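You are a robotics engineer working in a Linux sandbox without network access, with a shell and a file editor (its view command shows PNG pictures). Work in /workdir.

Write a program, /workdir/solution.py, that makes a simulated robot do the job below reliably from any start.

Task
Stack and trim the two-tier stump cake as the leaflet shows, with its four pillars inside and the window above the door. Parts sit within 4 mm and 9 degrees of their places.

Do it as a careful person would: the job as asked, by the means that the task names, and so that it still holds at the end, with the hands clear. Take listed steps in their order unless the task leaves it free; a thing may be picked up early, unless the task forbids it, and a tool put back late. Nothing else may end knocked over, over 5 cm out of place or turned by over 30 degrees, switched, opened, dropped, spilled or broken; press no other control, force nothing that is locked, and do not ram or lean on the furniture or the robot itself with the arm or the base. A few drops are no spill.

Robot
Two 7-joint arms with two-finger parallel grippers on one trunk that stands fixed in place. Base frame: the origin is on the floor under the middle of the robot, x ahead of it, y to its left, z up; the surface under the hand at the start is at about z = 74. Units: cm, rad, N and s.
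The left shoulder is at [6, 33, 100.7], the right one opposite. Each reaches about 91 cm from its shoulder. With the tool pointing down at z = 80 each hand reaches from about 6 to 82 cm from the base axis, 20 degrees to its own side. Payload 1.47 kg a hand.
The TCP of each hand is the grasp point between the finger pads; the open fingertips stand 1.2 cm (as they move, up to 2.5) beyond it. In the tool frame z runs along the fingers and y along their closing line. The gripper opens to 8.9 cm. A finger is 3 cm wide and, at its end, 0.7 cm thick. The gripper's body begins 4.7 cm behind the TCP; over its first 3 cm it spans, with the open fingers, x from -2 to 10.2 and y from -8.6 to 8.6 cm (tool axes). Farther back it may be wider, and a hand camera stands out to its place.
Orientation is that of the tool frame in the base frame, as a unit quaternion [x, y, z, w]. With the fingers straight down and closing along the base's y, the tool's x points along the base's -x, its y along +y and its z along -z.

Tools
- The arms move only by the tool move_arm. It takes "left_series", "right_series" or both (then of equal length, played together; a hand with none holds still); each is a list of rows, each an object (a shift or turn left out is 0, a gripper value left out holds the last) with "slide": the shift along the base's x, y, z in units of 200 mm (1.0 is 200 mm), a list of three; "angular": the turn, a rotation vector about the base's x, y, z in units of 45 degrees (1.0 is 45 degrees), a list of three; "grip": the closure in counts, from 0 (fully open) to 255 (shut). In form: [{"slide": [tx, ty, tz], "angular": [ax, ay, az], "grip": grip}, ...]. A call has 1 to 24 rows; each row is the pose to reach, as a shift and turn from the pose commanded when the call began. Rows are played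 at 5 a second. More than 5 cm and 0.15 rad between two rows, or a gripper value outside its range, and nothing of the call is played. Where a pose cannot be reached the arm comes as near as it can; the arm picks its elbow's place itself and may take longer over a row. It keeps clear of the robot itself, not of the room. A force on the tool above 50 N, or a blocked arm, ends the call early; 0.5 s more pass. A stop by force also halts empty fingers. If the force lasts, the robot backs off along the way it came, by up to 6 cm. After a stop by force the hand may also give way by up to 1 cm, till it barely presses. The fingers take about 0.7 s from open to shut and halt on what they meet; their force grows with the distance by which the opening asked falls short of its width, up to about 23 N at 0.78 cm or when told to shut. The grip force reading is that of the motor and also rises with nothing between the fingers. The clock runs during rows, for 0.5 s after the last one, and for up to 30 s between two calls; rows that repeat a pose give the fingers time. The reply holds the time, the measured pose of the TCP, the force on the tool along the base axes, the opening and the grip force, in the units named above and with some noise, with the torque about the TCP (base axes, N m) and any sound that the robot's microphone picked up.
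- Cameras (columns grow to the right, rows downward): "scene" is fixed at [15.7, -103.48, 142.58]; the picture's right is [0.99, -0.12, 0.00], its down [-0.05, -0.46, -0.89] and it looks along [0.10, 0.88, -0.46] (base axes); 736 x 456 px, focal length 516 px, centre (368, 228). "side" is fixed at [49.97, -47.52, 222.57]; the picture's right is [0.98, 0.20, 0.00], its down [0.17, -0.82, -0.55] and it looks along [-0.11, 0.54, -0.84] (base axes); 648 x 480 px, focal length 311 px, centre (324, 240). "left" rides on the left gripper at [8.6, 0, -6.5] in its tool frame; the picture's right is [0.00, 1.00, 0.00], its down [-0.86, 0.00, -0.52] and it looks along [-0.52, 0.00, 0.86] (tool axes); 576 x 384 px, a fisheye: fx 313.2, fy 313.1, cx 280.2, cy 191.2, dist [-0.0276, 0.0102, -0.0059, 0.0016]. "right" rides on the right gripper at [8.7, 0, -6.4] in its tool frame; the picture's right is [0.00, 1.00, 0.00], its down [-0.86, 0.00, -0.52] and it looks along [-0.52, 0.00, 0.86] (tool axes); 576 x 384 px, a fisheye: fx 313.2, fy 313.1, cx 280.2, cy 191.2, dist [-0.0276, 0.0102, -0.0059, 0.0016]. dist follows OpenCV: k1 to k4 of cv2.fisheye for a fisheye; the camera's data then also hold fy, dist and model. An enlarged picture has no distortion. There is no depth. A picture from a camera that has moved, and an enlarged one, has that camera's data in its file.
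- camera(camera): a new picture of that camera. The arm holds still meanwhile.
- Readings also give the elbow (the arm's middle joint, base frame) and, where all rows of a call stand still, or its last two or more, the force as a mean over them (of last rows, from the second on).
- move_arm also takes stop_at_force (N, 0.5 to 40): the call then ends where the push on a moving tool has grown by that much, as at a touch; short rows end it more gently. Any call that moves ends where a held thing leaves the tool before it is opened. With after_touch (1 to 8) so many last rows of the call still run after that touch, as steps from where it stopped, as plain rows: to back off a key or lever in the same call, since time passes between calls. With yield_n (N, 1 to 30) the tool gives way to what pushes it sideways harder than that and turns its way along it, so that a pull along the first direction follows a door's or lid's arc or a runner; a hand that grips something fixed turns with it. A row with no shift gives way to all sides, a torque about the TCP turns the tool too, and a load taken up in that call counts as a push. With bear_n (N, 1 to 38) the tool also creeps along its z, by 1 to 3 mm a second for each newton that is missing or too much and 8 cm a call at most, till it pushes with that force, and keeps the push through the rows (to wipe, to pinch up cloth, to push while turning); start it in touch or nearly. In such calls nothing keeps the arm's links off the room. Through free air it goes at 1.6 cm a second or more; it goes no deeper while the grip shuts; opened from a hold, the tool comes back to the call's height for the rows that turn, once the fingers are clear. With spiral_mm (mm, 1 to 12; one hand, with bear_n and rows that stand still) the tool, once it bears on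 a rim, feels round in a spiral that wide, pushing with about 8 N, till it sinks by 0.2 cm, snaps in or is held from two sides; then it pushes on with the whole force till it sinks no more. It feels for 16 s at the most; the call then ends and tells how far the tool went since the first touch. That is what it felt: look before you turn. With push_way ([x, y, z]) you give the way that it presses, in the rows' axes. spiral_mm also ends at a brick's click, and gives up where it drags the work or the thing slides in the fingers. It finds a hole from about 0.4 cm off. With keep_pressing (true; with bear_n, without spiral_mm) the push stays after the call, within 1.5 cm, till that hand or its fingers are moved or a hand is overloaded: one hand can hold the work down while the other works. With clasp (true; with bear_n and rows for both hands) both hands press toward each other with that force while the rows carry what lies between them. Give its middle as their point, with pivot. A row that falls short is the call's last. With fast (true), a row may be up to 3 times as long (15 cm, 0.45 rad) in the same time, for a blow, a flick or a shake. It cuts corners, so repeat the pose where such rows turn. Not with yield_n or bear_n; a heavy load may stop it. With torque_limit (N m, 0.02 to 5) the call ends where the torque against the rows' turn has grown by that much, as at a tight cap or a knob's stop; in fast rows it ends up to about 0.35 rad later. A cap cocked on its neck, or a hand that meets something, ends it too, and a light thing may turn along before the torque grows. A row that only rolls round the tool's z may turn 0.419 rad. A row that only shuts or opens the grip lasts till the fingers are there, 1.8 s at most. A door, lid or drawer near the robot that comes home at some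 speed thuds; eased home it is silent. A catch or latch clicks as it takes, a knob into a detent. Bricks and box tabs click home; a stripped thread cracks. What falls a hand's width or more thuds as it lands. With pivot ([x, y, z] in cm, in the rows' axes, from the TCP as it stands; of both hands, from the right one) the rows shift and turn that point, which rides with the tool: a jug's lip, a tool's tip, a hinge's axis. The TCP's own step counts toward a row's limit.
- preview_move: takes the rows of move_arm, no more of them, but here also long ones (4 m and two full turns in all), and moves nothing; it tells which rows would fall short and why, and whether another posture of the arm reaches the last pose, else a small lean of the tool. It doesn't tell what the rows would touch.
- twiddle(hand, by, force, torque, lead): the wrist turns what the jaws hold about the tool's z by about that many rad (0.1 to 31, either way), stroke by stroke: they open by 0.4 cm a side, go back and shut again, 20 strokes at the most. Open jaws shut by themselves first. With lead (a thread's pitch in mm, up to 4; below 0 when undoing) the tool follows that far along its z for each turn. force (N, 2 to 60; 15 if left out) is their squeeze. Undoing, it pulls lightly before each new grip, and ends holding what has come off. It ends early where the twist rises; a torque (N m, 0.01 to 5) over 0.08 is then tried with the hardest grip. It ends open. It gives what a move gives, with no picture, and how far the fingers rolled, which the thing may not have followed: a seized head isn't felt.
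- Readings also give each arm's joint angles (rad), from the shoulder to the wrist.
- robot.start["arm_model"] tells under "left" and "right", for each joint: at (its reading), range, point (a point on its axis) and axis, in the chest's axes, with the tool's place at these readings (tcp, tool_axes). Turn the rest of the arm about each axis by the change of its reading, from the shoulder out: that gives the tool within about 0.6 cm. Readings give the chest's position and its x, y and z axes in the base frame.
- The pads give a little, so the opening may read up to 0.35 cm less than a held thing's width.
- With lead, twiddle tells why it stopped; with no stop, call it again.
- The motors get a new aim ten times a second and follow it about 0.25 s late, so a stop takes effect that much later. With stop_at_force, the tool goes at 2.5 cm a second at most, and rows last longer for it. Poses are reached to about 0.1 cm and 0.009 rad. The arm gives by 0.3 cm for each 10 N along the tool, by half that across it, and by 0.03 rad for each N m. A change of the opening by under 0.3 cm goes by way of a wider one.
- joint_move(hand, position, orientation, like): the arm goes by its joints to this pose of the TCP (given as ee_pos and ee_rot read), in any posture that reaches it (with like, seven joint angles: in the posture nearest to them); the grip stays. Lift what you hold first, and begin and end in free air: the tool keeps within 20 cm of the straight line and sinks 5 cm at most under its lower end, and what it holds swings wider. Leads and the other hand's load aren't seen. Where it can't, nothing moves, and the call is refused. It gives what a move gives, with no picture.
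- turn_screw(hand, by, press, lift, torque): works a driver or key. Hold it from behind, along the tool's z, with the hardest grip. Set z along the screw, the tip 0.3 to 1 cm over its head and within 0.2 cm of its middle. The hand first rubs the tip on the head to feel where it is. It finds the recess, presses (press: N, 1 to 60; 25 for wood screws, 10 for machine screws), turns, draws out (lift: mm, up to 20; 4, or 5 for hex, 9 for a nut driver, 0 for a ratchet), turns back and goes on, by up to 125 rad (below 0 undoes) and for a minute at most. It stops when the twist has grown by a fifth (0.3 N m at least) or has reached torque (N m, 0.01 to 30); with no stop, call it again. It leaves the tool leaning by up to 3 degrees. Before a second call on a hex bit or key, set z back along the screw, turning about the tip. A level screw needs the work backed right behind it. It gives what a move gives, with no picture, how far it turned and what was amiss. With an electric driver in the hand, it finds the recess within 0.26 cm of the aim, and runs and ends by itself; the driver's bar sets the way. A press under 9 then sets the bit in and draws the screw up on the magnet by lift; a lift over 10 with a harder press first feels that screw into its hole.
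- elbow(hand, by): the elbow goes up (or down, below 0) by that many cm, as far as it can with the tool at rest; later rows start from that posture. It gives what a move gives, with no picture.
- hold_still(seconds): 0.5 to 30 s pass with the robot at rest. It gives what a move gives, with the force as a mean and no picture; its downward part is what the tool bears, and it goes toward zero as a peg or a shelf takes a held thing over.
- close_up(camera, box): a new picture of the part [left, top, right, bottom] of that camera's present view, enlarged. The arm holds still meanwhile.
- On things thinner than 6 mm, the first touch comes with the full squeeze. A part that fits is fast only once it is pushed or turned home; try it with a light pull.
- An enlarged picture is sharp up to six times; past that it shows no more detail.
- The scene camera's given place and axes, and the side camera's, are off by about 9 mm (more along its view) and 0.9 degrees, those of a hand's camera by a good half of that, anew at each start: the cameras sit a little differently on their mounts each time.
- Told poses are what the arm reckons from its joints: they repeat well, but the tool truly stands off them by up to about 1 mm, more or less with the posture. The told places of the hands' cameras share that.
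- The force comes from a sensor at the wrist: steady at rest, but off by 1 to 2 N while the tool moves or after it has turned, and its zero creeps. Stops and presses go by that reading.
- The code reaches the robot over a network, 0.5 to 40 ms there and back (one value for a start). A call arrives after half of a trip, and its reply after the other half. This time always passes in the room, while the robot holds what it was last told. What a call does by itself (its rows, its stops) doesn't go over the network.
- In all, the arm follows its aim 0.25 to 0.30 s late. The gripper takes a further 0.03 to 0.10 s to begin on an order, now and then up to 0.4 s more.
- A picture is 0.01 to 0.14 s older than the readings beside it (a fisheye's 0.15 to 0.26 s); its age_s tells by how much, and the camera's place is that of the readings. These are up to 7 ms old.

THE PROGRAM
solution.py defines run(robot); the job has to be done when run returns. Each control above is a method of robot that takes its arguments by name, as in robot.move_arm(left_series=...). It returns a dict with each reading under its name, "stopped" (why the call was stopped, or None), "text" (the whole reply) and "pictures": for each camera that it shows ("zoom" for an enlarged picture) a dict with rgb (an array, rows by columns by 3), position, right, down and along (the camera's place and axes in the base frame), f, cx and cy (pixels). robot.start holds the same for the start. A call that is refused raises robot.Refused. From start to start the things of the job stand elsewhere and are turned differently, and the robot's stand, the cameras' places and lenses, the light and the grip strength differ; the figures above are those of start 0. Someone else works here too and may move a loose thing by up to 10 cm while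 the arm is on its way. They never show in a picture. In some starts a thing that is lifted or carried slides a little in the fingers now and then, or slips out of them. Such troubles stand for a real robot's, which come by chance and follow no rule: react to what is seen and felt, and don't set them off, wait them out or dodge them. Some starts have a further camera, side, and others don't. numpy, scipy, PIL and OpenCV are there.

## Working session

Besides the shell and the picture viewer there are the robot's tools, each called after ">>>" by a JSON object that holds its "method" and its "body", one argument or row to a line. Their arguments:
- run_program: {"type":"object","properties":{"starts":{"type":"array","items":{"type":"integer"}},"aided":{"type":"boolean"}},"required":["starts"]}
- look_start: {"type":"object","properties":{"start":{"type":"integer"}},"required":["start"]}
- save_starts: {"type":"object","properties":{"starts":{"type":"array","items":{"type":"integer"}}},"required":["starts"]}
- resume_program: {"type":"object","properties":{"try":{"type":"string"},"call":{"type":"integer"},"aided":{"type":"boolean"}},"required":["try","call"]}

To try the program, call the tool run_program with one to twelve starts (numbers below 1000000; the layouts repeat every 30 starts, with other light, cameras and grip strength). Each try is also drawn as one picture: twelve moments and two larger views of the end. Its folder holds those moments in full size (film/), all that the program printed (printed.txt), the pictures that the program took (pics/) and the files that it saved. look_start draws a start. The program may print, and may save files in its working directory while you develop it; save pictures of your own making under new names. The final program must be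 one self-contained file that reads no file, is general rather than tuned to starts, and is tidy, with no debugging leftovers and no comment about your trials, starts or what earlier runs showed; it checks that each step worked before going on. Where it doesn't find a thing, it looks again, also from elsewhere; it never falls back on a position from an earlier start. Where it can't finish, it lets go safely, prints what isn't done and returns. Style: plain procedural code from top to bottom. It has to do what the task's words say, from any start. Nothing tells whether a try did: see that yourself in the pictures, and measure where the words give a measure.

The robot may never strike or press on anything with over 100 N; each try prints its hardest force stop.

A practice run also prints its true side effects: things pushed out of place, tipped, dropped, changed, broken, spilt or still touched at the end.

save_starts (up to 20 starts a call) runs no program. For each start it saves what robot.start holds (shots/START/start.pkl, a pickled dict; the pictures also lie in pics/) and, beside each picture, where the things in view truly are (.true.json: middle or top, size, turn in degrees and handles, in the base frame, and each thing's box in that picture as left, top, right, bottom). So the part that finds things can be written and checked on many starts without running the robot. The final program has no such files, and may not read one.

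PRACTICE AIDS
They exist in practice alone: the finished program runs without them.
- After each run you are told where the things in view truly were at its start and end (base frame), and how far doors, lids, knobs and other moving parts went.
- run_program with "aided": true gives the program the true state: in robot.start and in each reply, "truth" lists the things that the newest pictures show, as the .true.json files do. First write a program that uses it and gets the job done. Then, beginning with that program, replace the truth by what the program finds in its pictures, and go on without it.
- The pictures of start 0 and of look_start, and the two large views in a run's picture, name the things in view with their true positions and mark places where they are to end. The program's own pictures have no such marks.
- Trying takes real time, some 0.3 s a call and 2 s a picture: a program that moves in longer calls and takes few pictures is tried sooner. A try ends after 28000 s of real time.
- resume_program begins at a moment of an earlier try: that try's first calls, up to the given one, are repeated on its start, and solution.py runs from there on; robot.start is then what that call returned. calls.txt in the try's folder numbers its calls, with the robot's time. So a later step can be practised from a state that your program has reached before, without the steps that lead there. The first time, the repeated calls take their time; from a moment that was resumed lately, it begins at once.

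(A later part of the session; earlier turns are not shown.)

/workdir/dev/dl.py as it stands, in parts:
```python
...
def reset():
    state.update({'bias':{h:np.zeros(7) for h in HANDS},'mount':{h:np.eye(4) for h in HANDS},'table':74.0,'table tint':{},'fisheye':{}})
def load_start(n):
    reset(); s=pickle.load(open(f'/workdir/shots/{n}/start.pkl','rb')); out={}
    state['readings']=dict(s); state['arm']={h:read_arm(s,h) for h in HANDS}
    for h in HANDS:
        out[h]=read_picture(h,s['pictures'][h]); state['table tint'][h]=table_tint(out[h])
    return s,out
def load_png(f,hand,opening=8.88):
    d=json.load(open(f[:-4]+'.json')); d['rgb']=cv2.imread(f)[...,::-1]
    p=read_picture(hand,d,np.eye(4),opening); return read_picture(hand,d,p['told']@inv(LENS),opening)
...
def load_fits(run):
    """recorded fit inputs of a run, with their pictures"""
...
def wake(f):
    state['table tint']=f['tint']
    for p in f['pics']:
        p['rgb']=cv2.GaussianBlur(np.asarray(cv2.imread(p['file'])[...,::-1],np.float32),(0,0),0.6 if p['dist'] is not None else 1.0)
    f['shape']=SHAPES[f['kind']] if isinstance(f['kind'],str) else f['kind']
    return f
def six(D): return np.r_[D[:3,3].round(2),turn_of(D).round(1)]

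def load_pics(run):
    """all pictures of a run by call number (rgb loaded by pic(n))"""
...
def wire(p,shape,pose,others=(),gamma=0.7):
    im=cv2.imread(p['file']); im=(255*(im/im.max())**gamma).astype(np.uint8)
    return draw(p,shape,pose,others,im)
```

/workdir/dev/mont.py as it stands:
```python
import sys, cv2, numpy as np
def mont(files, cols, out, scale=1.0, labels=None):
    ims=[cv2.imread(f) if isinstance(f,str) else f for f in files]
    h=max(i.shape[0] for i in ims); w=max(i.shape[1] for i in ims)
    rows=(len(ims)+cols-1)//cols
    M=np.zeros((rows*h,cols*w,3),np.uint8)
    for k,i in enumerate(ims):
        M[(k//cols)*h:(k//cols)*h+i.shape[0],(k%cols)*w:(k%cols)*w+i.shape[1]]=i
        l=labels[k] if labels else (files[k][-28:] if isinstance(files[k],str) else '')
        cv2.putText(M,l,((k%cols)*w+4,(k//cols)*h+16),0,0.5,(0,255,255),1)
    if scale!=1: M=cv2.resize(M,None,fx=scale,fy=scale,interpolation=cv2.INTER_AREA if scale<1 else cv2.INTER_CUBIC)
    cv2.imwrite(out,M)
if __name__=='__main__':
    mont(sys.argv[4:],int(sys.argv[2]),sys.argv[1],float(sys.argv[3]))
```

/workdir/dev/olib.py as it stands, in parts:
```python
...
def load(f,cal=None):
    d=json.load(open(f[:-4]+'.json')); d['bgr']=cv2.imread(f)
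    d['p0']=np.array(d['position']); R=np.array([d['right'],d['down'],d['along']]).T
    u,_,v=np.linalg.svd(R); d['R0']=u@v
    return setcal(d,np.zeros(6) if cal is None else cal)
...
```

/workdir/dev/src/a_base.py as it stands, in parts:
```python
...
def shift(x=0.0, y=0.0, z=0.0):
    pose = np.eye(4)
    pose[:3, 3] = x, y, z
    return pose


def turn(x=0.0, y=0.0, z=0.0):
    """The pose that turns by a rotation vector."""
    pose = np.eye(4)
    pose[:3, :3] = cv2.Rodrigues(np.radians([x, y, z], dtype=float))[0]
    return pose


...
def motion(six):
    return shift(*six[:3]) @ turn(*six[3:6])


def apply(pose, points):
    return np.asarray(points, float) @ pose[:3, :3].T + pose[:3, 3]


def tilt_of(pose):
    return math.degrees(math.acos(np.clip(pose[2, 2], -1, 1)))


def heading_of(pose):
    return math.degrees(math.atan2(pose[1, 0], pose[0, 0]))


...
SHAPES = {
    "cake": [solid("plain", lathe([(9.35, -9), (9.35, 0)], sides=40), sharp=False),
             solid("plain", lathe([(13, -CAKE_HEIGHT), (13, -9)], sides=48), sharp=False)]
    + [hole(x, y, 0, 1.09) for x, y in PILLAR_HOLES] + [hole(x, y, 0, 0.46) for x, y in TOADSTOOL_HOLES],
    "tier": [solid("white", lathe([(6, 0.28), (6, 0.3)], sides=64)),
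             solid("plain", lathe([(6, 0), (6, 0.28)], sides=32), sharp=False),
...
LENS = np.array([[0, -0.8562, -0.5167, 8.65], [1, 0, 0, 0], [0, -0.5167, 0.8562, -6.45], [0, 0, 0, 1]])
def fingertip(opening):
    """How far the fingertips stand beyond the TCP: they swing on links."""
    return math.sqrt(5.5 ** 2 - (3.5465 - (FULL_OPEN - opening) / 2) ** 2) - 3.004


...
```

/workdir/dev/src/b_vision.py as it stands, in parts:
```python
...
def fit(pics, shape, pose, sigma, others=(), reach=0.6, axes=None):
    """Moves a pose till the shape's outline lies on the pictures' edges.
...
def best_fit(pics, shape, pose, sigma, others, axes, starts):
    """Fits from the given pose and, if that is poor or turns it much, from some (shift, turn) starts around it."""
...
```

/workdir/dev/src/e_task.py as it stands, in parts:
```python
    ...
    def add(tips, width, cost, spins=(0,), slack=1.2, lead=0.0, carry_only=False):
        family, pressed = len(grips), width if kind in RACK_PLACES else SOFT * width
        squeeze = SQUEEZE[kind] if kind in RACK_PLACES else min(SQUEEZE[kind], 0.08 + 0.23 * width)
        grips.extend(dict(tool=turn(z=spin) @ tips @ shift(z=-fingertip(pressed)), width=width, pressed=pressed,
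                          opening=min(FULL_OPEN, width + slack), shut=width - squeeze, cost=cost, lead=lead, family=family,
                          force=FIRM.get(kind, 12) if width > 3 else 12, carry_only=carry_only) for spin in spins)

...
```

```bash
cd /workdir && cp dev/old/final_1910.py solution.py; for d in runs/063*; do echo $d; sed -n '/=== tier/,$p' $d/log.txt | grep -E "held|grasp|sits|insert|push" | cut -c1-175 | head -14; done
```

```text
runs/063_start250
 178   278   fit grasp+ [-0.08, 0.01, 0.05, -0.3, 1.0, 0.1] sup 0.82
 178   278   fit grasp+ [-0.85, 0.0, 0.05, -0.4, 0.8, 0.2] sup 0.76
 178   278   fit grasp+ [0.7, 0.02, 0.0, -0.1, -0.2, 0.5] sup 0.76
 178   278   fit grasp+ [-0.01, -0.52, 0.01, 0.1, 0.1, 0.2] sup 0.33
 178   278   fit grasp+ [-0.09, 0.46, -0.0, -0.1, -0.0, -0.1] sup 0.33
 186   294  grasp -> True open 8.29 gf 14.5 at [53.74, -18.74, 78.07] h-77.3 t0.6 ERR [-0.14, 0.06, 0.12] yaw -77/-77 tilt 1/0
 194   306    fit measure_held [0.06, 0.15, 0.05, 0.0, 0.0, -0.0] sup 0.66
 194   306    fit measure_held+ [0.19, 0.12, -0.0, 0.5, 0.3, 1.1] sup 0.83
 194   306    fit measure_held+ [0.35, 0.1, -0.37, -0.6, -3.8, 0.6] sup 0.74
 194   306    fit measure_held+ [-0.08, 0.09, -0.16, -0.1, 0.5, -1.3] sup 0.53
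 194   306    fit measure_held+ [-0.36, 0.09, -0.06, 0.6, -0.4, 1.2] sup 0.81
 194   306    fit measure_held+ [0.66, 0.15, 0.08, -0.0, 0.9, -0.0] sup 0.72
 194   306    fit measure_held+ [0.18, 0.12, 0.02, 0.6, -9.4, 1.0] sup 0.85
 194   306    fit measure_held+ [0.21, 0.11, -0.02, 0.4, 10.0, 1.1] sup 0.82
runs/063_start251
 180   278   fit grasp+ [-0.06, -0.09, 0.03, -0.2, 0.4, -2.6] sup 0.77
 180   278   fit grasp+ [-0.85, -0.06, 0.02, -0.1, 0.3, -2.4] sup 0.72
 180   278   fit grasp+ [0.33, -0.14, 0.0, 0.0, -0.0, -0.3] sup 0.25
 180   278   fit grasp+ [0.11, -0.12, 0.0, 0.0, 0.1, -0.1] sup 0.27
 180   278   fit grasp+ [-0.06, 0.7, 0.01, -0.2, 0.1, 0.6] sup 0.73
 185   287   stop stopped in row 2 (right hand): the held thing left the tool; the commanded pose is now the None [61.35, -17.42, 82.25] F [-0.7, -0.4, 0.3]
 188   294  grasp -> True open 8.32 gf 16.3 at [64.37, -18.2, 77.9] h-75.3 t0.8 ERR [-0.12, -0.04, -0.05] yaw -75/-72 tilt 1/0
 196   306    fit measure_held [-0.04, 0.02, -0.03, -0.1, -0.1, 0.1] sup 0.41
 196   306    fit measure_held+ [-0.24, -0.25, -0.17, 1.1, 0.0, -0.3] sup 0.84
 196   306    fit measure_held+ [-0.09, -0.15, -0.24, 1.7, -4.9, 1.9] sup 0.64
 196   306    fit measure_held+ [-0.13, -0.06, 0.16, -0.1, -7.9, -1.3] sup 0.43
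 196   306    fit measure_held+ [-0.04, 0.02, -0.23, 0.1, -2.0, 0.0] sup 0.45
 196   306    fit measure_held+ [0.31, -0.24, -0.14, 0.9, 0.4, -0.3] sup 0.78
 196   306    fit measure_held+ [-0.26, -0.18, -0.14, -0.5, -9.3, -2.7] sup 0.79
runs/063_start256
 195   307   fit grasp+ [-0.01, 0.08, 0.01, 0.1, 0.0, 0.1] sup 0.69
 195   307   fit grasp+ [-0.81, 0.09, 0.02, 0.2, 0.3, -0.3] sup 0.64
 195   307   fit grasp+ [0.12, 0.14, 0.0, 0.1, 0.0, -0.3] sup 0.23
 195   307   fit grasp+ [-0.01, -0.71, 0.01, 0.1, -0.1, -0.3] sup 0.70
 195   307   fit grasp+ [0.04, 0.31, -0.0, -0.1, -0.0, -0.2] sup 0.25
 204   324  grasp -> True open 8.31 gf 13.2 at [63.79, -22.3, 77.92] h-111.9 t0.3 ERR [-0.1, 0.19, -0.03] yaw -112/-112 tilt 0/0
 212   336    fit measure_held [0.0, 0.05, 0.01, 0.0, -0.0, 0.0] sup 0.28
 212   336    fit measure_held+ [0.26, 0.17, 0.27, 0.5, 0.7, 0.9] sup 0.82
 212   336    fit measure_held+ [0.24, 0.18, -0.31, 0.4, 0.9, 0.9] sup 0.84
 212   336    fit measure_held+ [0.26, 0.11, -0.5, -1.1, -1.2, -2.1] sup 0.62
 212   336    fit measure_held+ [-0.3, 0.15, 0.25, 0.6, 0.3, 1.2] sup 0.82
 212   336    fit measure_held+ [-0.0, 0.08, 0.27, -0.9, 6.9, -0.5] sup 0.39
 212   336    fit measure_held+ [0.25, 0.18, 0.29, 0.5, -9.1, 0.9] sup 0.83
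 212   336    fit measure_held+ [0.27, 0.17, 0.26, 0.4, 10.5, 1.0] sup 0.82
runs/063_start264
 241   404   fit grasp+ [0.01, -0.11, 0.04, -0.3, -0.0, 0.0] sup 0.82
 241   404   fit grasp+ [-0.78, -0.12, 0.04, -0.3, -0.1, 0.0] sup 0.85
 241   404   fit grasp+ [0.78, -0.07, 0.03, -0.1, 0.1, -0.0] sup 0.72
 241   404   fit grasp+ [0.03, -0.32, -0.0, 0.0, 0.0, 0.2] sup 0.29
 241   404   fit grasp+ [0.02, 0.68, 0.04, -0.4, -0.0, 0.1] sup 0.87
 249   419  grasp -> True open 8.25 gf 18.3 at [67.3, -35.09, 78.0] h-82.3 t0.4 ERR [0.18, 0.02, 0.05] yaw -82/-82 tilt 0/0
 256   431    fit measure_held [0.04, -0.03, 0.03, -0.1, 0.2, 0.0] sup 0.80
 256   431   measure_held -> True ERR [0.01, 0.11, -0.06] yaw -87/-87 tilt 1/1
 260   438   push_home -> True end [-0.0, 0.02, 0.04, -0.1, 0.0, 0.4]
 264   443   fit sits+ [0.05, 0.0, 0.06, -0.1, -0.1, -0.0] sup 0.98
 264   443  sits -> home [0.0, 0.06, 0.06, 0.1, -0.1, -0.0] ERR [0.1, 0.06, -0.01] yaw -88/-88 tilt 0/0
 278   466   fit grasp+ [-0.03, -0.0, 0.02, 0.4, -0.0, 0.4] sup 0.88
 282   473  grasp -> True open 3.32 gf 17.6 at [56.48, 12.73, 75.74] h170.8 t43.5 ERR [-0.0, 0.1, -0.23] yaw 171/170 tilt 44/43
 292   495    fit measure_held [-0.05, 0.0, -0.06, -0.1, -0.2, 0.4] sup 0.79
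```

```bash
cd /workdir/dev && cat > t200.py <<'E'
from dl import *
reset(); load_start(251) if os.path.exists('/workdir/shots/251') else None
pic,ns,calls=load_pics('063_start251')
fits=load_fits('063_start251')
F=[f for f in fits if f['pics'][0]['n']==196]
print([k for k in F[0]]); f=wake(F[0]); p0=f['pics'][0]; print([k for k in p0])
import dl
D='/workdir/runs/059_start251/pics/'
def png(n,op):
    g=glob.glob(D+'%03d_*.png'%n)[0]; p=load_png(g,'right',op); p['file']=g; return p
g=png(210,8.88); q=png(228,8.36)
tg=g['told']@inv(LENS); tq=q['told']@inv(LENS)
print('grasp tool',tg[:3,3],tilt_of(tg),'place tool',tq[:3,3],tilt_of(tq))
t0=p0['told']@inv(LENS) if 'told' in p0 else None
held0=inv(t0)@f['pose']; print('logged held',six(held0@turn(x=180)))
ims=[]
for n in (228,233,246,282,296,300):
    q=png(n,8.36); tq=q['told']@inv(LENS); axes=tq@shift(z=fingertip(8.34)-0.8)
    print(n,'tool',tq[:3,3],round(180-tilt_of(tq),1),round(heading_of(tq),1))
    if n in (228,300):
      for st in [(0,0,0,0,0,0),(0,0,.6,0,0,0),(0,0,1.2,0,0,0),(.6,0,0,0,0,0),(-.6,0,0,0,0,0),(0,0,0,0,10,0),(0,0,0,0,-10,0)]:
        P,s=fit([q],f['shape'],axes@motion(st)@inv(axes)@tq@held0,(0.2,0.1,0.4,1,5,3),(),0.6,axes)
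        print('   ',st,six(inv(axes)@P@inv(tq@held0)@axes),round(s,2))
        if n==228 and st in ((0,0,0,0,0,0),(0,0,0,0,10,0),(0,0,0,0,-10,0)): ims.append(wire(q,f['shape'],P))
      P,s=fit([q],f['shape'],tq@held0,(0.04,0.1,0.04,0.4,0.4,1),(),0.3,axes); print('  tight',six(inv(axes)@P@inv(tq@held0)@axes),round(s,2))
      if n==228: ims.append(wire(q,f['shape'],P))
cv2.imwrite('/workdir/pics/m1.png',np.hstack([cv2.resize(i[110:,130:440],None,fx=1.25,fy=1.25) for i in ims]))
E
python3 t200.py
```

```text
['n', 'who', 'pics', 'kind', 'pose', 'sigma', 'others', 'reach', 'axes', 'out', 'q', 'tint']
['hand', 'told', 'joints', 'pose', 'f', 'centre', 'dist', 'fingers', 'n', 'file', 'rgb']Traceback (most recent call last):
  File "/workdir/dev/t200.py", line 11, in <module>
    g=png(210,8.88); q=png(228,8.36)
  File "/workdir/dev/t200.py", line 10, in png
    g=glob.glob(D+'%03d_*.png'%n)[0]; p=load_png(g,'right',op); p['file']=g; return p
                                        ~~~~~~~~^^^^^^^^^^^^^^
  File "/workdir/dev/dl.py", line 17, in load_png
    p=read_picture(hand,d,np.eye(4),opening); return read_picture(hand,d,p['told']@inv(LENS),opening)
TypeError: read_picture() takes 2 positional arguments but 4 were given
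```

```bash
cd /workdir/dev && grep -n "^def read_picture" -A22 src/b_vision.py; cat ../runs/059_start251/pics/228_right.json | tr -d ' \n' | cut -c1-500
```

```text
68:def read_picture(hand, raw):
69-    """A camera's new picture with its calibrated pose and the hand's own fingers as they stand."""
70-    told, tool, joints = np.eye(4), tool_of(hand), joints_of(hand)
71-    told[:3] = np.array([raw["right"], raw["down"], raw["along"], raw["position"]], float).T
72-    told[:3, :3] = Rotation.from_matrix(told[:3, :3]).as_matrix()
73-    fisheye = raw.get("dist") is not None and np.any(raw["dist"])
74-    return dict(hand=hand, told=told, joints=joints, pose=drift(hand, joints, state["bias"][hand]) @ told @ state["mount"][hand],
75-                rgb=cv2.GaussianBlur(np.asarray(raw["rgb"], np.float32), (0, 0), 0.6 if fisheye else 1.0),
76-                f=np.array([raw["f"], raw.get("fy", raw["f"]) if fisheye else raw["f"]]),
77-                centre=np.array([raw["cx"], raw["cy"]]) - 0.5,
78-                dist=np.r_[raw["dist"][::-1], 1.0] if fisheye else None,
79-                fingers=[body for pose in finger_poses(opening_of(hand)) for body in placed(FINGER, tool @ pose)]
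80-                + placed(PALM[:1], tool))
81-
82-
83-def table_tint(pic):
84-    """The commonest tint of the surface in front of a hand camera."""
85-    xs, ys = np.meshgrid(np.arange(0, 28, 0.5), np.arange(-30, 30, 0.5))
86-    pixels = project(pic, np.stack([xs + pic["pose"][0, 3], ys + pic["pose"][1, 3], xs * 0 + state["table"]], -1))
87-    seen = sample(tints(pic["rgb"]), pixels)[within(pic, pixels)]
88-    seen = seen[seen[:, 2] > -0.5, :2]
89-    tint = np.median(seen[seen[:, 1] > np.percentile(seen[:, 1], 30)], axis=0)
90-    for width in (0.08, 0.05, 0.04):
{"position":[52.31,10.58,98.2],"right":[0.4857,0.8741,-0.004],"down":[0.7434,-0.4108,0.5278],"along":[0.4597,-0.2593,-0.8493],"f":313.2,"cx":280.2,"cy":191.2,"fy":313.1,"dist":[-0.0276,0.0102,-0.0059,0.0016],"model":"fisheye","age_s":0.192}
```

```bash
cd /workdir/dev && cat > t200.py <<'E'
from dl import *
reset()
pic,ns,calls=load_pics('063_start251')
fits=load_fits('063_start251')
F=[f for f in fits if f['pics'][0]['n']==196]
f=wake(F[0]); p0=f['pics'][0]; axes=f['axes']; P0=f['pose']; others=f['others']
D='/workdir/runs/059_start251/pics/'
def told(n):
    d=json.load(open(glob.glob(D+'%03d_*.json'%n)[0])); T=np.eye(4); T[:3]=np.array([d['right'],d['down'],d['along'],d['position']]).T; return T@inv(LENS)
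for n in (210,228,233,246,282,296): t=told(n); print(n,t[:3,3].round(2),round(180-tilt_of(t),1),round(heading_of(t),1))
t=p0['told']@inv(LENS); print('logged',t[:3,3].round(2),round(180-tilt_of(t),1),round(heading_of(t),1), six(inv(t)@P0@turn(x=180)))
ims=[]
for n in (228,233):
    g=glob.glob(D+'%03d_*.png'%n)[0]; q=dict(p0,file=g,rgb=cv2.GaussianBlur(np.asarray(cv2.imread(g)[...,::-1],np.float32),(0,0),0.6)); q.pop('cache',None)
    P,s=fit([q],f['shape'],P0,(0.04,0.1,0.04,0.4,0.4,1),others,0.3,axes); print(n,'tight',six(inv(axes)@P@inv(P0)@axes),round(s,2))
    if n==228: ims.append(wire(q,f['shape'],P))
    for st in [(0,0,0,0,0,0),(0,0,.6,0,0,0),(0,0,1.2,0,0,0),(.6,0,0,0,0,0),(-.6,0,0,0,0,0),(0,0,0,0,10,0),(0,0,0,0,-10,0)]:
        P,s=fit([q],f['shape'],axes@motion(st)@inv(axes)@P0,(0.2,0.1,0.4,1,5,3),others,0.6,axes)
        print('   ',st,six(inv(axes)@P@inv(P0)@axes),round(s,2))
        if n==228 and st in ((0,0,0,0,0,0),(0,0,0,0,10,0),(0,0,0,0,-10,0)): ims.append(wire(q,f['shape'],P))
ims.append(wire(p0,f['shape'],F[1]['out'][0] if isinstance(F[1]['out'],tuple) else F[1]['out']))
cv2.imwrite('/workdir/pics/m1.png',np.hstack([cv2.resize(i[110:,150:420],None,fx=1.15,fy=1.15) for i in ims]))
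E
python3 t200.py
```

```text
210 [ 60.73 -17.74  89.16] 1.9 166.7
228 [59.93  6.32 91.86] 1.1 150.9
233 [59.36  6.79 90.58] 5.4 152.5
246 [59.46  6.9  90.55] 5.6 152.9
282 [59.32  6.76 91.76] 6.0 153.5
296 [59.39  6.76 90.52] 5.7 153.4
logged [59.86  6.27 91.71] 0.6 151.1 [  -0.46    0.24    4.56   -0.6     0.1  -120.2 ]
228 tight [ 0.01  0.03  0.01  0.1  -0.   -0.1 ] 0.37
    (0, 0, 0, 0, 0, 0) [-0.16  0.02 -0.02  0.4   3.3  -1.1 ] 0.35
    (0, 0, 0.6, 0, 0, 0) [ 0.09  0.04  0.59 -0.2   0.    0.8 ] 0.36
    (0, 0, 1.2, 0, 0, 0) [ 0.03 -0.04  1.12  0.3   0.1  -2.3 ] 0.36
    (0.6, 0, 0, 0, 0, 0) [ 0.72  0.05 -0.24  0.1  -2.2   0.7 ] 0.41
    (-0.6, 0, 0, 0, 0, 0) [-0.83 -0.21 -0.11  1.1  -6.    3.1 ] 0.71
    (0, 0, 0, 0, 10, 0) [ 0.07  0.03  0.05  0.1   9.3  -0.1 ] 0.45
    (0, 0, 0, 0, -10, 0) [ -0.08  -0.09  -0.24   1.7  -18.     4.1 ] 0.58
233 tight [ 0.01 -0.01  0.01  0.   -0.   -0.1 ] 0.42
    (0, 0, 0, 0, 0, 0) [-0.08  0.05 -0.16  0.2   1.1  -1.1 ] 0.5
    (0, 0, 0.6, 0, 0, 0) [ 0.01  0.02  0.55 -0.1  -2.5   0.6 ] 0.43
    (0, 0, 1.2, 0, 0, 0) [-0.07 -0.02  1.15  0.4  -2.5  -1.5 ] 0.49
    (0.6, 0, 0, 0, 0, 0) [ 0.7   0.04 -0.21 -0.1  -1.8   1.4 ] 0.35
    (-0.6, 0, 0, 0, 0, 0) [-0.83 -0.22 -0.11  1.1  -6.2   3.5 ] 0.76
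    (0, 0, 0, 0, 10, 0) [-0.06  0.05  0.07  0.2   7.4  -0.3 ] 0.34
    (0, 0, 0, 0, -10, 0) [ -0.12  -0.11  -0.31   1.5  -17.7    3.7 ] 0.59
```

View /workdir/pics/m1.png

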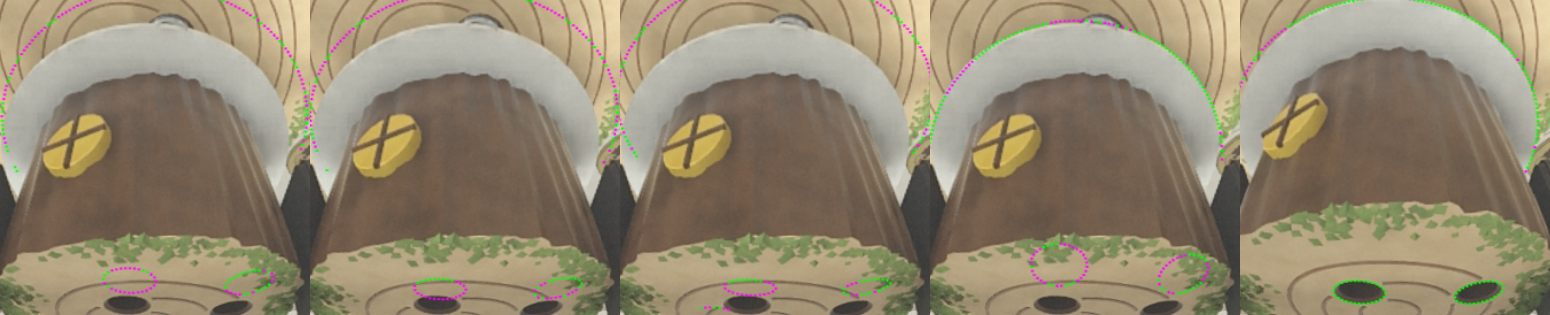

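```bash
cd /workdir/dev && python3 - <<'E'
s=open('t200.py').read()
s=s.replace("[(0,0,0,0,0,0),(0,0,.6,0,0,0),(0,0,1.2,0,0,0),(.6,0,0,0,0,0),(-.6,0,0,0,0,0),(0,0,0,0,10,0),(0,0,0,0,-10,0)]","[(-.6,0,0,0,0,0),(-.9,0,0,0,0,0),(-1.2,0,0,0,0,0),(-1.5,0,0,0,0,0),(-1.8,0,0,0,0,0),(1.2,0,0,0,0,0)]")
s=s.replace("st in ((0,0,0,0,0,0),(0,0,0,0,10,0),(0,0,0,0,-10,0))","st[0] in (-.6,-1.2,-1.8)").replace("for n in (228,233):","for n in (228,233,282):")
open('t201.py','w').write(s)
E
python3 t201.py | tail -21; sed -n '/^def straddle/,/^def grasp/p' src/e_task.py
```

```text
228 tight [ 0.01  0.03  0.01  0.1  -0.   -0.1 ] 0.37
    (-0.6, 0, 0, 0, 0, 0) [-0.83 -0.21 -0.11  1.1  -6.    3.1 ] 0.71
    (-0.9, 0, 0, 0, 0, 0) [-1.03 -0.11 -0.15  0.2   1.    3.2 ] 0.71
    (-1.2, 0, 0, 0, 0, 0) [-1.1  -0.12 -0.08  0.2   2.2   3.9 ] 0.73
    (-1.5, 0, 0, 0, 0, 0) [-1.15 -0.13 -0.04  0.2   2.9   4.4 ] 0.74
    (-1.8, 0, 0, 0, 0, 0) [-1.29 -0.17  0.03  0.7   3.1   5.4 ] 0.73
    (1.2, 0, 0, 0, 0, 0) [ 1.18  0.    0.14 -0.7  -0.1   1.1 ] 0.39
233 tight [ 0.01 -0.01  0.01  0.   -0.   -0.1 ] 0.42
    (-0.6, 0, 0, 0, 0, 0) [-0.83 -0.22 -0.11  1.1  -6.2   3.5 ] 0.76
    (-0.9, 0, 0, 0, 0, 0) [-0.99 -0.26 -0.24  2.1  -1.1   6.6 ] 0.81
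    (-1.2, 0, 0, 0, 0, 0) [-1.09 -0.22 -0.12  1.4   0.8   6.6 ] 0.68
    (-1.5, 0, 0, 0, 0, 0) [-1.18 -0.15 -0.01  0.4   3.    4.9 ] 0.77
    (-1.8, 0, 0, 0, 0, 0) [-1.27 -0.16  0.02  0.6   2.9   5.1 ] 0.66
    (1.2, 0, 0, 0, 0, 0) [ 1.22 -0.03  0.17 -0.2   0.6   0.3 ] 0.38
282 tight [-0.01 -0.02 -0.    0.   -0.1  -0.1 ] 0.45
    (-0.6, 0, 0, 0, 0, 0) [-0.7  -0.19 -0.27  1.4  -7.9   4.1 ] 0.69
    (-0.9, 0, 0, 0, 0, 0) [-1.08 -0.13 -0.1   0.3   1.5   4.  ] 0.72
    (-1.2, 0, 0, 0, 0, 0) [-1.13 -0.13 -0.05  0.1   2.4   4.4 ] 0.75
    (-1.5, 0, 0, 0, 0, 0) [-1.16 -0.13 -0.02  0.1   3.    4.5 ] 0.75
    (-1.8, 0, 0, 0, 0, 0) [-1.18 -0.13  0.01  0.    3.4   4.5 ] 0.75
    (1.2, 0, 0, 0, 0, 0) [ 1.16 -0.    0.18 -0.7  -0.2   0.6 ] 0.38
def straddle(hand, grip):
    """Slides the fingers sideways over a part that barely fits between them, once a light pinch has centred it."""
    start = tool_of(hand)
    slide(hand, start @ shift(-0.8), step=0.2, settle=1)
    set_opening(hand, grip["width"] - 0.75)
    set_opening(hand, grip["opening"])
    slide(hand, tool_of(hand) @ shift(0.6 - grip["lead"]), step=0.15, guard=5)
    return (inv(start) @ tool_of(hand))[0, 3] < 0.7 - grip["lead"]


def grasp(thing, hand, grip):
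```

View /workdir/pics/m1.png

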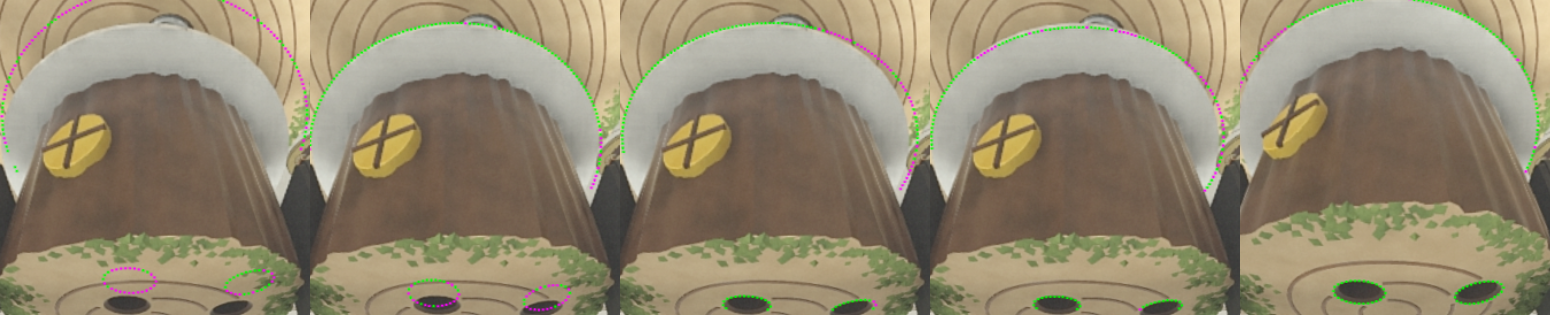

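```bash
cd /workdir/dev && cat > t202.py <<'E'
from dl import *
reset()
pic,ns,calls=load_pics('063_start251')
fits=load_fits('063_start251')
F=[f for f in fits if f['pics'][0]['n']==196]
f=wake(F[0]); p0=f['pics'][0]; axes=f['axes']; P0=f['pose']; others=f['others']
D='/workdir/runs/059_start251/pics/'
OLD=[(x,0,z,0,p,0) for x,z,p in ((0,.6,0),(0,1.2,0),(.6,0,0),(-.6,0,0),(0,0,10),(0,0,-10))]
NEW=[(-1.2,0,0,0,0,y) for y in (6,-6)]
def go(q,f,starts):
    axes,P0,others=f['axes'],f['pose'],f['others']
    P,s=fit([q],f['shape'],P0,(0.04,0.1,0.04,0.4,0.4,1),others,0.3,axes)
    slid=norm((inv(axes)@P@inv(P0)@axes)[[0,2],3])>.15
    if slid or s<.8:
        L=best_fit([q],f['shape'],P0,(0.2,0.1,0.4,1,5,3),others,axes,starts)
        if L[1]>s+(0 if slid else .08): P,s=L
    return six(inv(axes)@P@inv(P0)@axes),round(s,2)
for n in (228,233,238,246,282):
    g=glob.glob(D+'%03d_*.png'%n)[0]; q=dict(p0,file=g,rgb=cv2.GaussianBlur(np.asarray(cv2.imread(g)[...,::-1],np.float32),(0,0),0.6))
    print(n,'old',*go(q,f,OLD),'new',*go(q,f,OLD+NEW))
    for st in NEW:
        P,s=fit([q],f['shape'],axes@motion(st)@inv(axes)@P0,(0.2,0.1,0.4,1,5,3),others,0.6,axes); print('     ',st,six(inv(axes)@P@inv(P0)@axes),round(s,2))
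for run in sorted(glob.glob('/workdir/runs/063*')+glob.glob('/workdir/runs/04[2-5]*')):
    name=os.path.basename(run)
    try: fits=load_fits(name)
    except Exception as e: continue
    for f in fits:
        if f['who']=='measure_held' and not isinstance(f['kind'],str) and len(f['kind'])==len(SHAPES['tier']) and f['kind'][0]['corners'].shape==SHAPES['tier'][0]['corners'].shape and f['sigma'][0]<.1 and f['pics'][0]['file']:
            f=wake(f); a,b=go(f['pics'][0],f,OLD),go(f['pics'][0],f,OLD+NEW)
            print(name,'wide' if f['pics'][0]['dist'] is not None else 'zoom',*a,'' if np.allclose(a[0],b[0]) else ('CHANGED',b))
E
python3 t202.py
```

```text
228 old [-0.83 -0.21 -0.11  1.1  -6.    3.1 ] 0.71 new [-0.83 -0.21 -0.11  1.1  -6.    3.1 ] 0.71
      (-1.2, 0, 0, 0, 0, 6) [-1.15 -0.17 -0.04  0.8   2.6   7.2 ] 0.7
      (-1.2, 0, 0, 0, 0, -6) [-1.09 -0.1  -0.05  1.    1.8  -3.3 ] 0.63
233 old [-0.83 -0.22 -0.11  1.1  -6.2   3.5 ] 0.76 new [-1.05 -0.21 -0.15  2.8  -0.7  -1.4 ] 0.81
      (-1.2, 0, 0, 0, 0, 6) [-1.08 -0.25 -0.14  1.9   0.5   8.7 ] 0.8
      (-1.2, 0, 0, 0, 0, -6) [-1.05 -0.21 -0.15  2.8  -0.7  -1.4 ] 0.81
238 old [-0.7  -0.19 -0.28  1.5  -7.9   3.8 ] 0.71 new [-1.08 -0.21 -0.11  2.7  -0.4  -1.8 ] 0.8
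      (-1.2, 0, 0, 0, 0, 6) [-1.09 -0.25 -0.14  1.8   0.4   8.6 ] 0.83
      (-1.2, 0, 0, 0, 0, -6) [-1.08 -0.21 -0.11  2.7  -0.4  -1.8 ] 0.8
246 old [-0.76 -0.2  -0.2   1.4  -7.1   3.6 ] 0.74 new [-1.08 -0.25 -0.15  1.8   0.3   8.7 ] 0.84
      (-1.2, 0, 0, 0, 0, 6) [-1.08 -0.25 -0.15  1.8   0.3   8.7 ] 0.84
      (-1.2, 0, 0, 0, 0, -6) [-1.13 -0.18 -0.05  2.2   0.7  -1.9 ] 0.63
282 old [-0.7  -0.19 -0.27  1.4  -7.9   4.1 ] 0.69 new [-1.15 -0.14 -0.02  0.2   2.8   6.2 ] 0.75
      (-1.2, 0, 0, 0, 0, 6) [-1.15 -0.14 -0.02  0.2   2.8   6.2 ] 0.75
      (-1.2, 0, 0, 0, 0, -6) [-1.11 -0.11 -0.03  1.2   1.7  -3.9 ] 0.67
042_start54 zoom [ 0.08 -0.06 -0.09 -0.4   0.5  -0.3 ] 0.85 
042_start55 wide [ 0.02 -0.01  0.02 -0.    0.1   0.  ] 0.75 
042_start56 zoom [-0.62 -0.11 -0.06 -0.2  -0.9  -0.4 ] 0.82 
042_start58 zoom [-0.07 -0.06 -0.05  0.6  -0.2  -1.  ] 0.73 
042_start85 zoom [-0.02  0.11 -0.06  0.2   0.1   0.1 ] 0.77 
042_start85 zoom [0.01 0.02 0.   0.2  0.   0.1 ] 0.78 
042_start88 zoom [ 0.11  0.13 -0.03 -0.   -0.3   0.  ] 0.88 
043_start115 zoom [ 0.    0.08 -0.02 -0.    0.2  -0.  ] 0.66 
043_start118 zoom [ 0.35 -0.12 -0.07 -0.   -0.7  -1.  ] 0.8 
043_start50 zoom [-0.03 -0.15 -0.02  0.2  -0.2  -0.1 ] 0.8 
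043_start51 wide [ 0.07  0.02  0.06  0.4   0.6  -1.4 ] 0.84 
043_start52 zoom [-0.41  0.02 -0.06  0.7  -0.1   2.5 ] 0.81 
043_start53 wide [-0.07  0.08 -0.04  0.1  -0.3   0.1 ] 0.87 
043_start57 wide [-0.05 -0.04 -0.01  0.3  -0.1   0.6 ] 0.84 
043_start59 zoom [ 0.24  0.08  0.    0.1  -0.3   0.  ] 0.86 
045_start50 zoom [ 0.02 -0.07  0.   -0.2   1.6  -0.1 ] 0.36 
045_start50 zoom [-0.06  0.05  0.21 -0.5   3.4   0.  ] 0.5 
045_start50 zoom [-0.44 -0.21  0.2  -0.9  -0.3  -2.2 ] 0.71 
063_start250 wide [ 0.19  0.12 -0.    0.5   0.3   1.1 ] 0.83 
063_start251 wide [-0.24 -0.25 -0.17  1.1   0.   -0.3 ] 0.84 
063_start256 wide [0.26 0.17 0.27 0.5  0.7  0.9 ] 0.82 
063_start264 wide [ 0.04 -0.03  0.03 -0.1   0.2   0.  ] 0.8 
```

```bash
cd /workdir/dev && grep -n "^def measure_anew" -A30 src/*.py | cut -d- -f3- | cut -c1-140; sed -n '/=== tier/,/grasp ->/p' ../runs/063_start251/log.txt | cut -c1-150 | head -12; cat > t203.py <<'E'
from dl import *
reset()
ims=[]
for run in sorted(glob.glob('/workdir/runs/063*')+glob.glob('/workdir/runs/04[2-4]*')):
    name=os.path.basename(run)
    try: pic,ns,calls=load_pics(name); fits=load_fits(name)
    except Exception as e: continue
    seen=set()
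    for f in fits:
        if f['who'].startswith('grasp') and f['kind']=='tier' and f['n'] not in seen and f['pics'][0]['file']:
            seen.add(f['n']); f=wake(f); T=[t for t in pic(f['pics'][0]['n'])['truth'] if t['name'].startswith('small')]
            if not T: continue
            y=T[0]['yaw']; c=np.array(T[0]['centre'][:2])
            P,s=fit(f['pics'],f['shape'],f['pose'],f['sigma'],f['others'],0.6,f['axes'])
            Q,q=fit(f['pics'],f['shape'],f['pose'],f['sigma'],f['others'],0.3,f['axes'])
            d=lambda P:'%.1f %s'%((heading_of(P)-y+180)%360-180,(apply(P,(0,0,2.65))[:2]-c).round(2))
            print(name,'before',d(f['pose']),'| r.6',d(P),round(s,2),'| r.3',d(Q),round(q,2))
            if '251' in name: ims+= [wire(f['pics'][0],f['shape'],X) for X in (f['pose'],P,Q)]
cv2.imwrite('/workdir/pics/m1.png',np.hstack([cv2.resize(i,(480,480)) for i in ims]))
E
python3 t203.py
```

```text
src/e_task.py:229:def measure_anew(thing):
    """Measures the small tier, a pillar or a candle from two sides. False if it isn't there."""
    pics, pose = [], thing["pose"]
    for _ in range(2):
        pic = view(HANDS, corners_of(thing["shape"], pose), pics, skip=[thing])
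        if not pic:
            return False
        pics.append(pic)
    if thing["kind"] == "tier":
        x, y, z = apply(pose, (0, 0, TIER_HEIGHT))
        pose, _ = find_tier("tier", pics, grid_of((x - 5, x + 5), (y - 5, y + 5)), z + np.arange(-1.5, 1.6, 0.75))
    pose, support = fit(pics, thing["shape"], pose, (1, 1, 1, 8, 8, 8), neighbours(thing), reach=1.0)
    twins = [body for other in things_of(thing["kind"]) if other is not thing and not other["rough"] and other["pose"] is not None
             for body in placed(other["shape"], other["pose"])]
    if support < 0.55 or clearance(apply(pose, [thing["shape"][0]["middle"]]), twins) < 0:
        return False
    thing["pose"] = level_spin(thing["kind"], pose)
    return True


def locate(thing):
    """Makes sure of a part's pose, looking for it anew if need be. False if it can't be found."""
    kind = thing["kind"]
    for again in range(4):
        if again:
            take_stock()
        if thing["base"] and thing["base"]["pose"][2, 3] > 0:
            return True
        while not thing["base"] and thing["pose"] is not None:
            if inspect(thing) if kind in AREAS else measure_anew(thing):
                thing["rough"], thing["lost"] = False, None
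 165   256 fit_part === tier
 175   270    find_tier -> tier [64.4, -18.2, 78.0] h-75.0 t0.0 0.84
 175   270    fit measure_anew [-0.07, 0.05, -0.12, 0.4, 0.9, 2.4] sup 0.78
 175   270  plan_for -> right fam0 c1.2 final True w8.9 pick [63.74, -18.03, 82.09] h167.4 t179.0 put [59.76, 6.52, 88.53] h151.7 t180.0
 180   278   fit grasp+ [-0.06, -0.09, 0.03, -0.2, 0.4, -2.6] sup 0.77
 180   278   fit grasp+ [-0.85, -0.06, 0.02, -0.1, 0.3, -2.4] sup 0.72
 180   278   fit grasp+ [0.33, -0.14, 0.0, 0.0, -0.0, -0.3] sup 0.25
 180   278   fit grasp+ [0.11, -0.12, 0.0, 0.0, 0.1, -0.1] sup 0.27
 180   278   fit grasp+ [-0.06, 0.7, 0.01, -0.2, 0.1, 0.6] sup 0.73
 185   287   stop stopped in row 2 (right hand): the held thing left the tool; the commanded pose is now the None [61.35, -17.42, 82.25] F [-0.7, -0.4
 188   294  grasp -> True open 8.32 gf 16.3 at [64.37, -18.2, 77.9] h-75.3 t0.8 ERR [-0.12, -0.04, -0.05] yaw -75/-72 tilt 1/0
042_start54 before -0.1 [0.06 0.02] | r.6 -0.3 [0.1  0.02] 0.64 | r.3 -0.3 [0.1  0.01] 0.64
042_start55 before 0.3 [ 0.05 -0.07] | r.6 0.3 [-0.   -0.02] 0.83 | r.3 0.3 [-0.01 -0.02] 0.81
042_start56 before -0.4 [-0.16 -0.08] | r.6 -0.4 [-0.23 -0.07] 0.88 | r.3 -0.4 [-0.23 -0.07] 0.89
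042_start58 before 0.3 [-0.13 -0.08] | r.6 0.1 [-0.14 -0.11] 0.98 | r.3 0.1 [-0.14 -0.11] 0.98
042_start85 before 0.2 [0.07 0.14] | r.6 0.3 [0.01 0.22] 0.89 | r.3 0.3 [0.01 0.22] 0.89
042_start88 before 0.6 [0.09 0.03] | r.6 0.5 [ 0.08 -0.01] 1.0 | r.3 0.5 [ 0.08 -0.01] 1.0
043_start115 before 0.3 [0.06 0.08] | r.6 0.2 [0.02 0.1 ] 0.82 | r.3 0.2 [0.02 0.1 ] 0.82
043_start118 before 0.3 [0.2  0.07] | r.6 0.4 [0.18 0.11] 0.74 | r.3 0.4 [0.18 0.11] 0.74
043_start50 before 0.1 [-0.07 -0.16] | r.6 0.1 [-0.12 -0.17] 0.82 | r.3 0.1 [-0.12 -0.17] 0.82
043_start51 before 0.7 [ 0.11 -0.07] | r.6 0.5 [ 0.13 -0.04] 0.98 | r.3 0.5 [ 0.13 -0.04] 0.98
043_start52 before 0.2 [-0.07 -0.05] | r.6 0.1 [-0.11 -0.07] 0.82 | r.3 0.1 [-0.11 -0.07] 0.82
043_start53 before 0.0 [-0.12 -0.01] | r.6 0.0 [-0.11 -0.04] 0.97 | r.3 0.0 [-0.11 -0.04] 0.97
043_start57 before -0.5 [0.04 0.08] | r.6 -0.4 [-0.05  0.05] 0.99 | r.3 -0.4 [-0.05  0.05] 0.99
043_start59 before 0.3 [-0.02 -0.1 ] | r.6 0.3 [-0.03 -0.16] 0.84 | r.3 0.3 [-0.03 -0.16] 0.84
063_start250 before -0.4 [-0.1   0.03] | r.6 -0.3 [-0.14  0.06] 0.82 | r.3 -0.3 [-0.14  0.06] 0.83
063_start251 before -0.6 [-0.07  0.04] | r.6 -3.3 [-0.12 -0.04] 0.77 | r.3 0.0 [-0.12 -0.05] 0.73
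063_start256 before 0.1 [-0.09  0.12] | r.6 0.1 [-0.1   0.19] 0.69 | r.3 -0.3 [-0.1  0.2] 0.7
063_start264 before -0.3 [0.17 0.11] | r.6 -0.3 [0.18 0.02] 0.82 | r.3 -0.3 [0.18 0.02] 0.82
```

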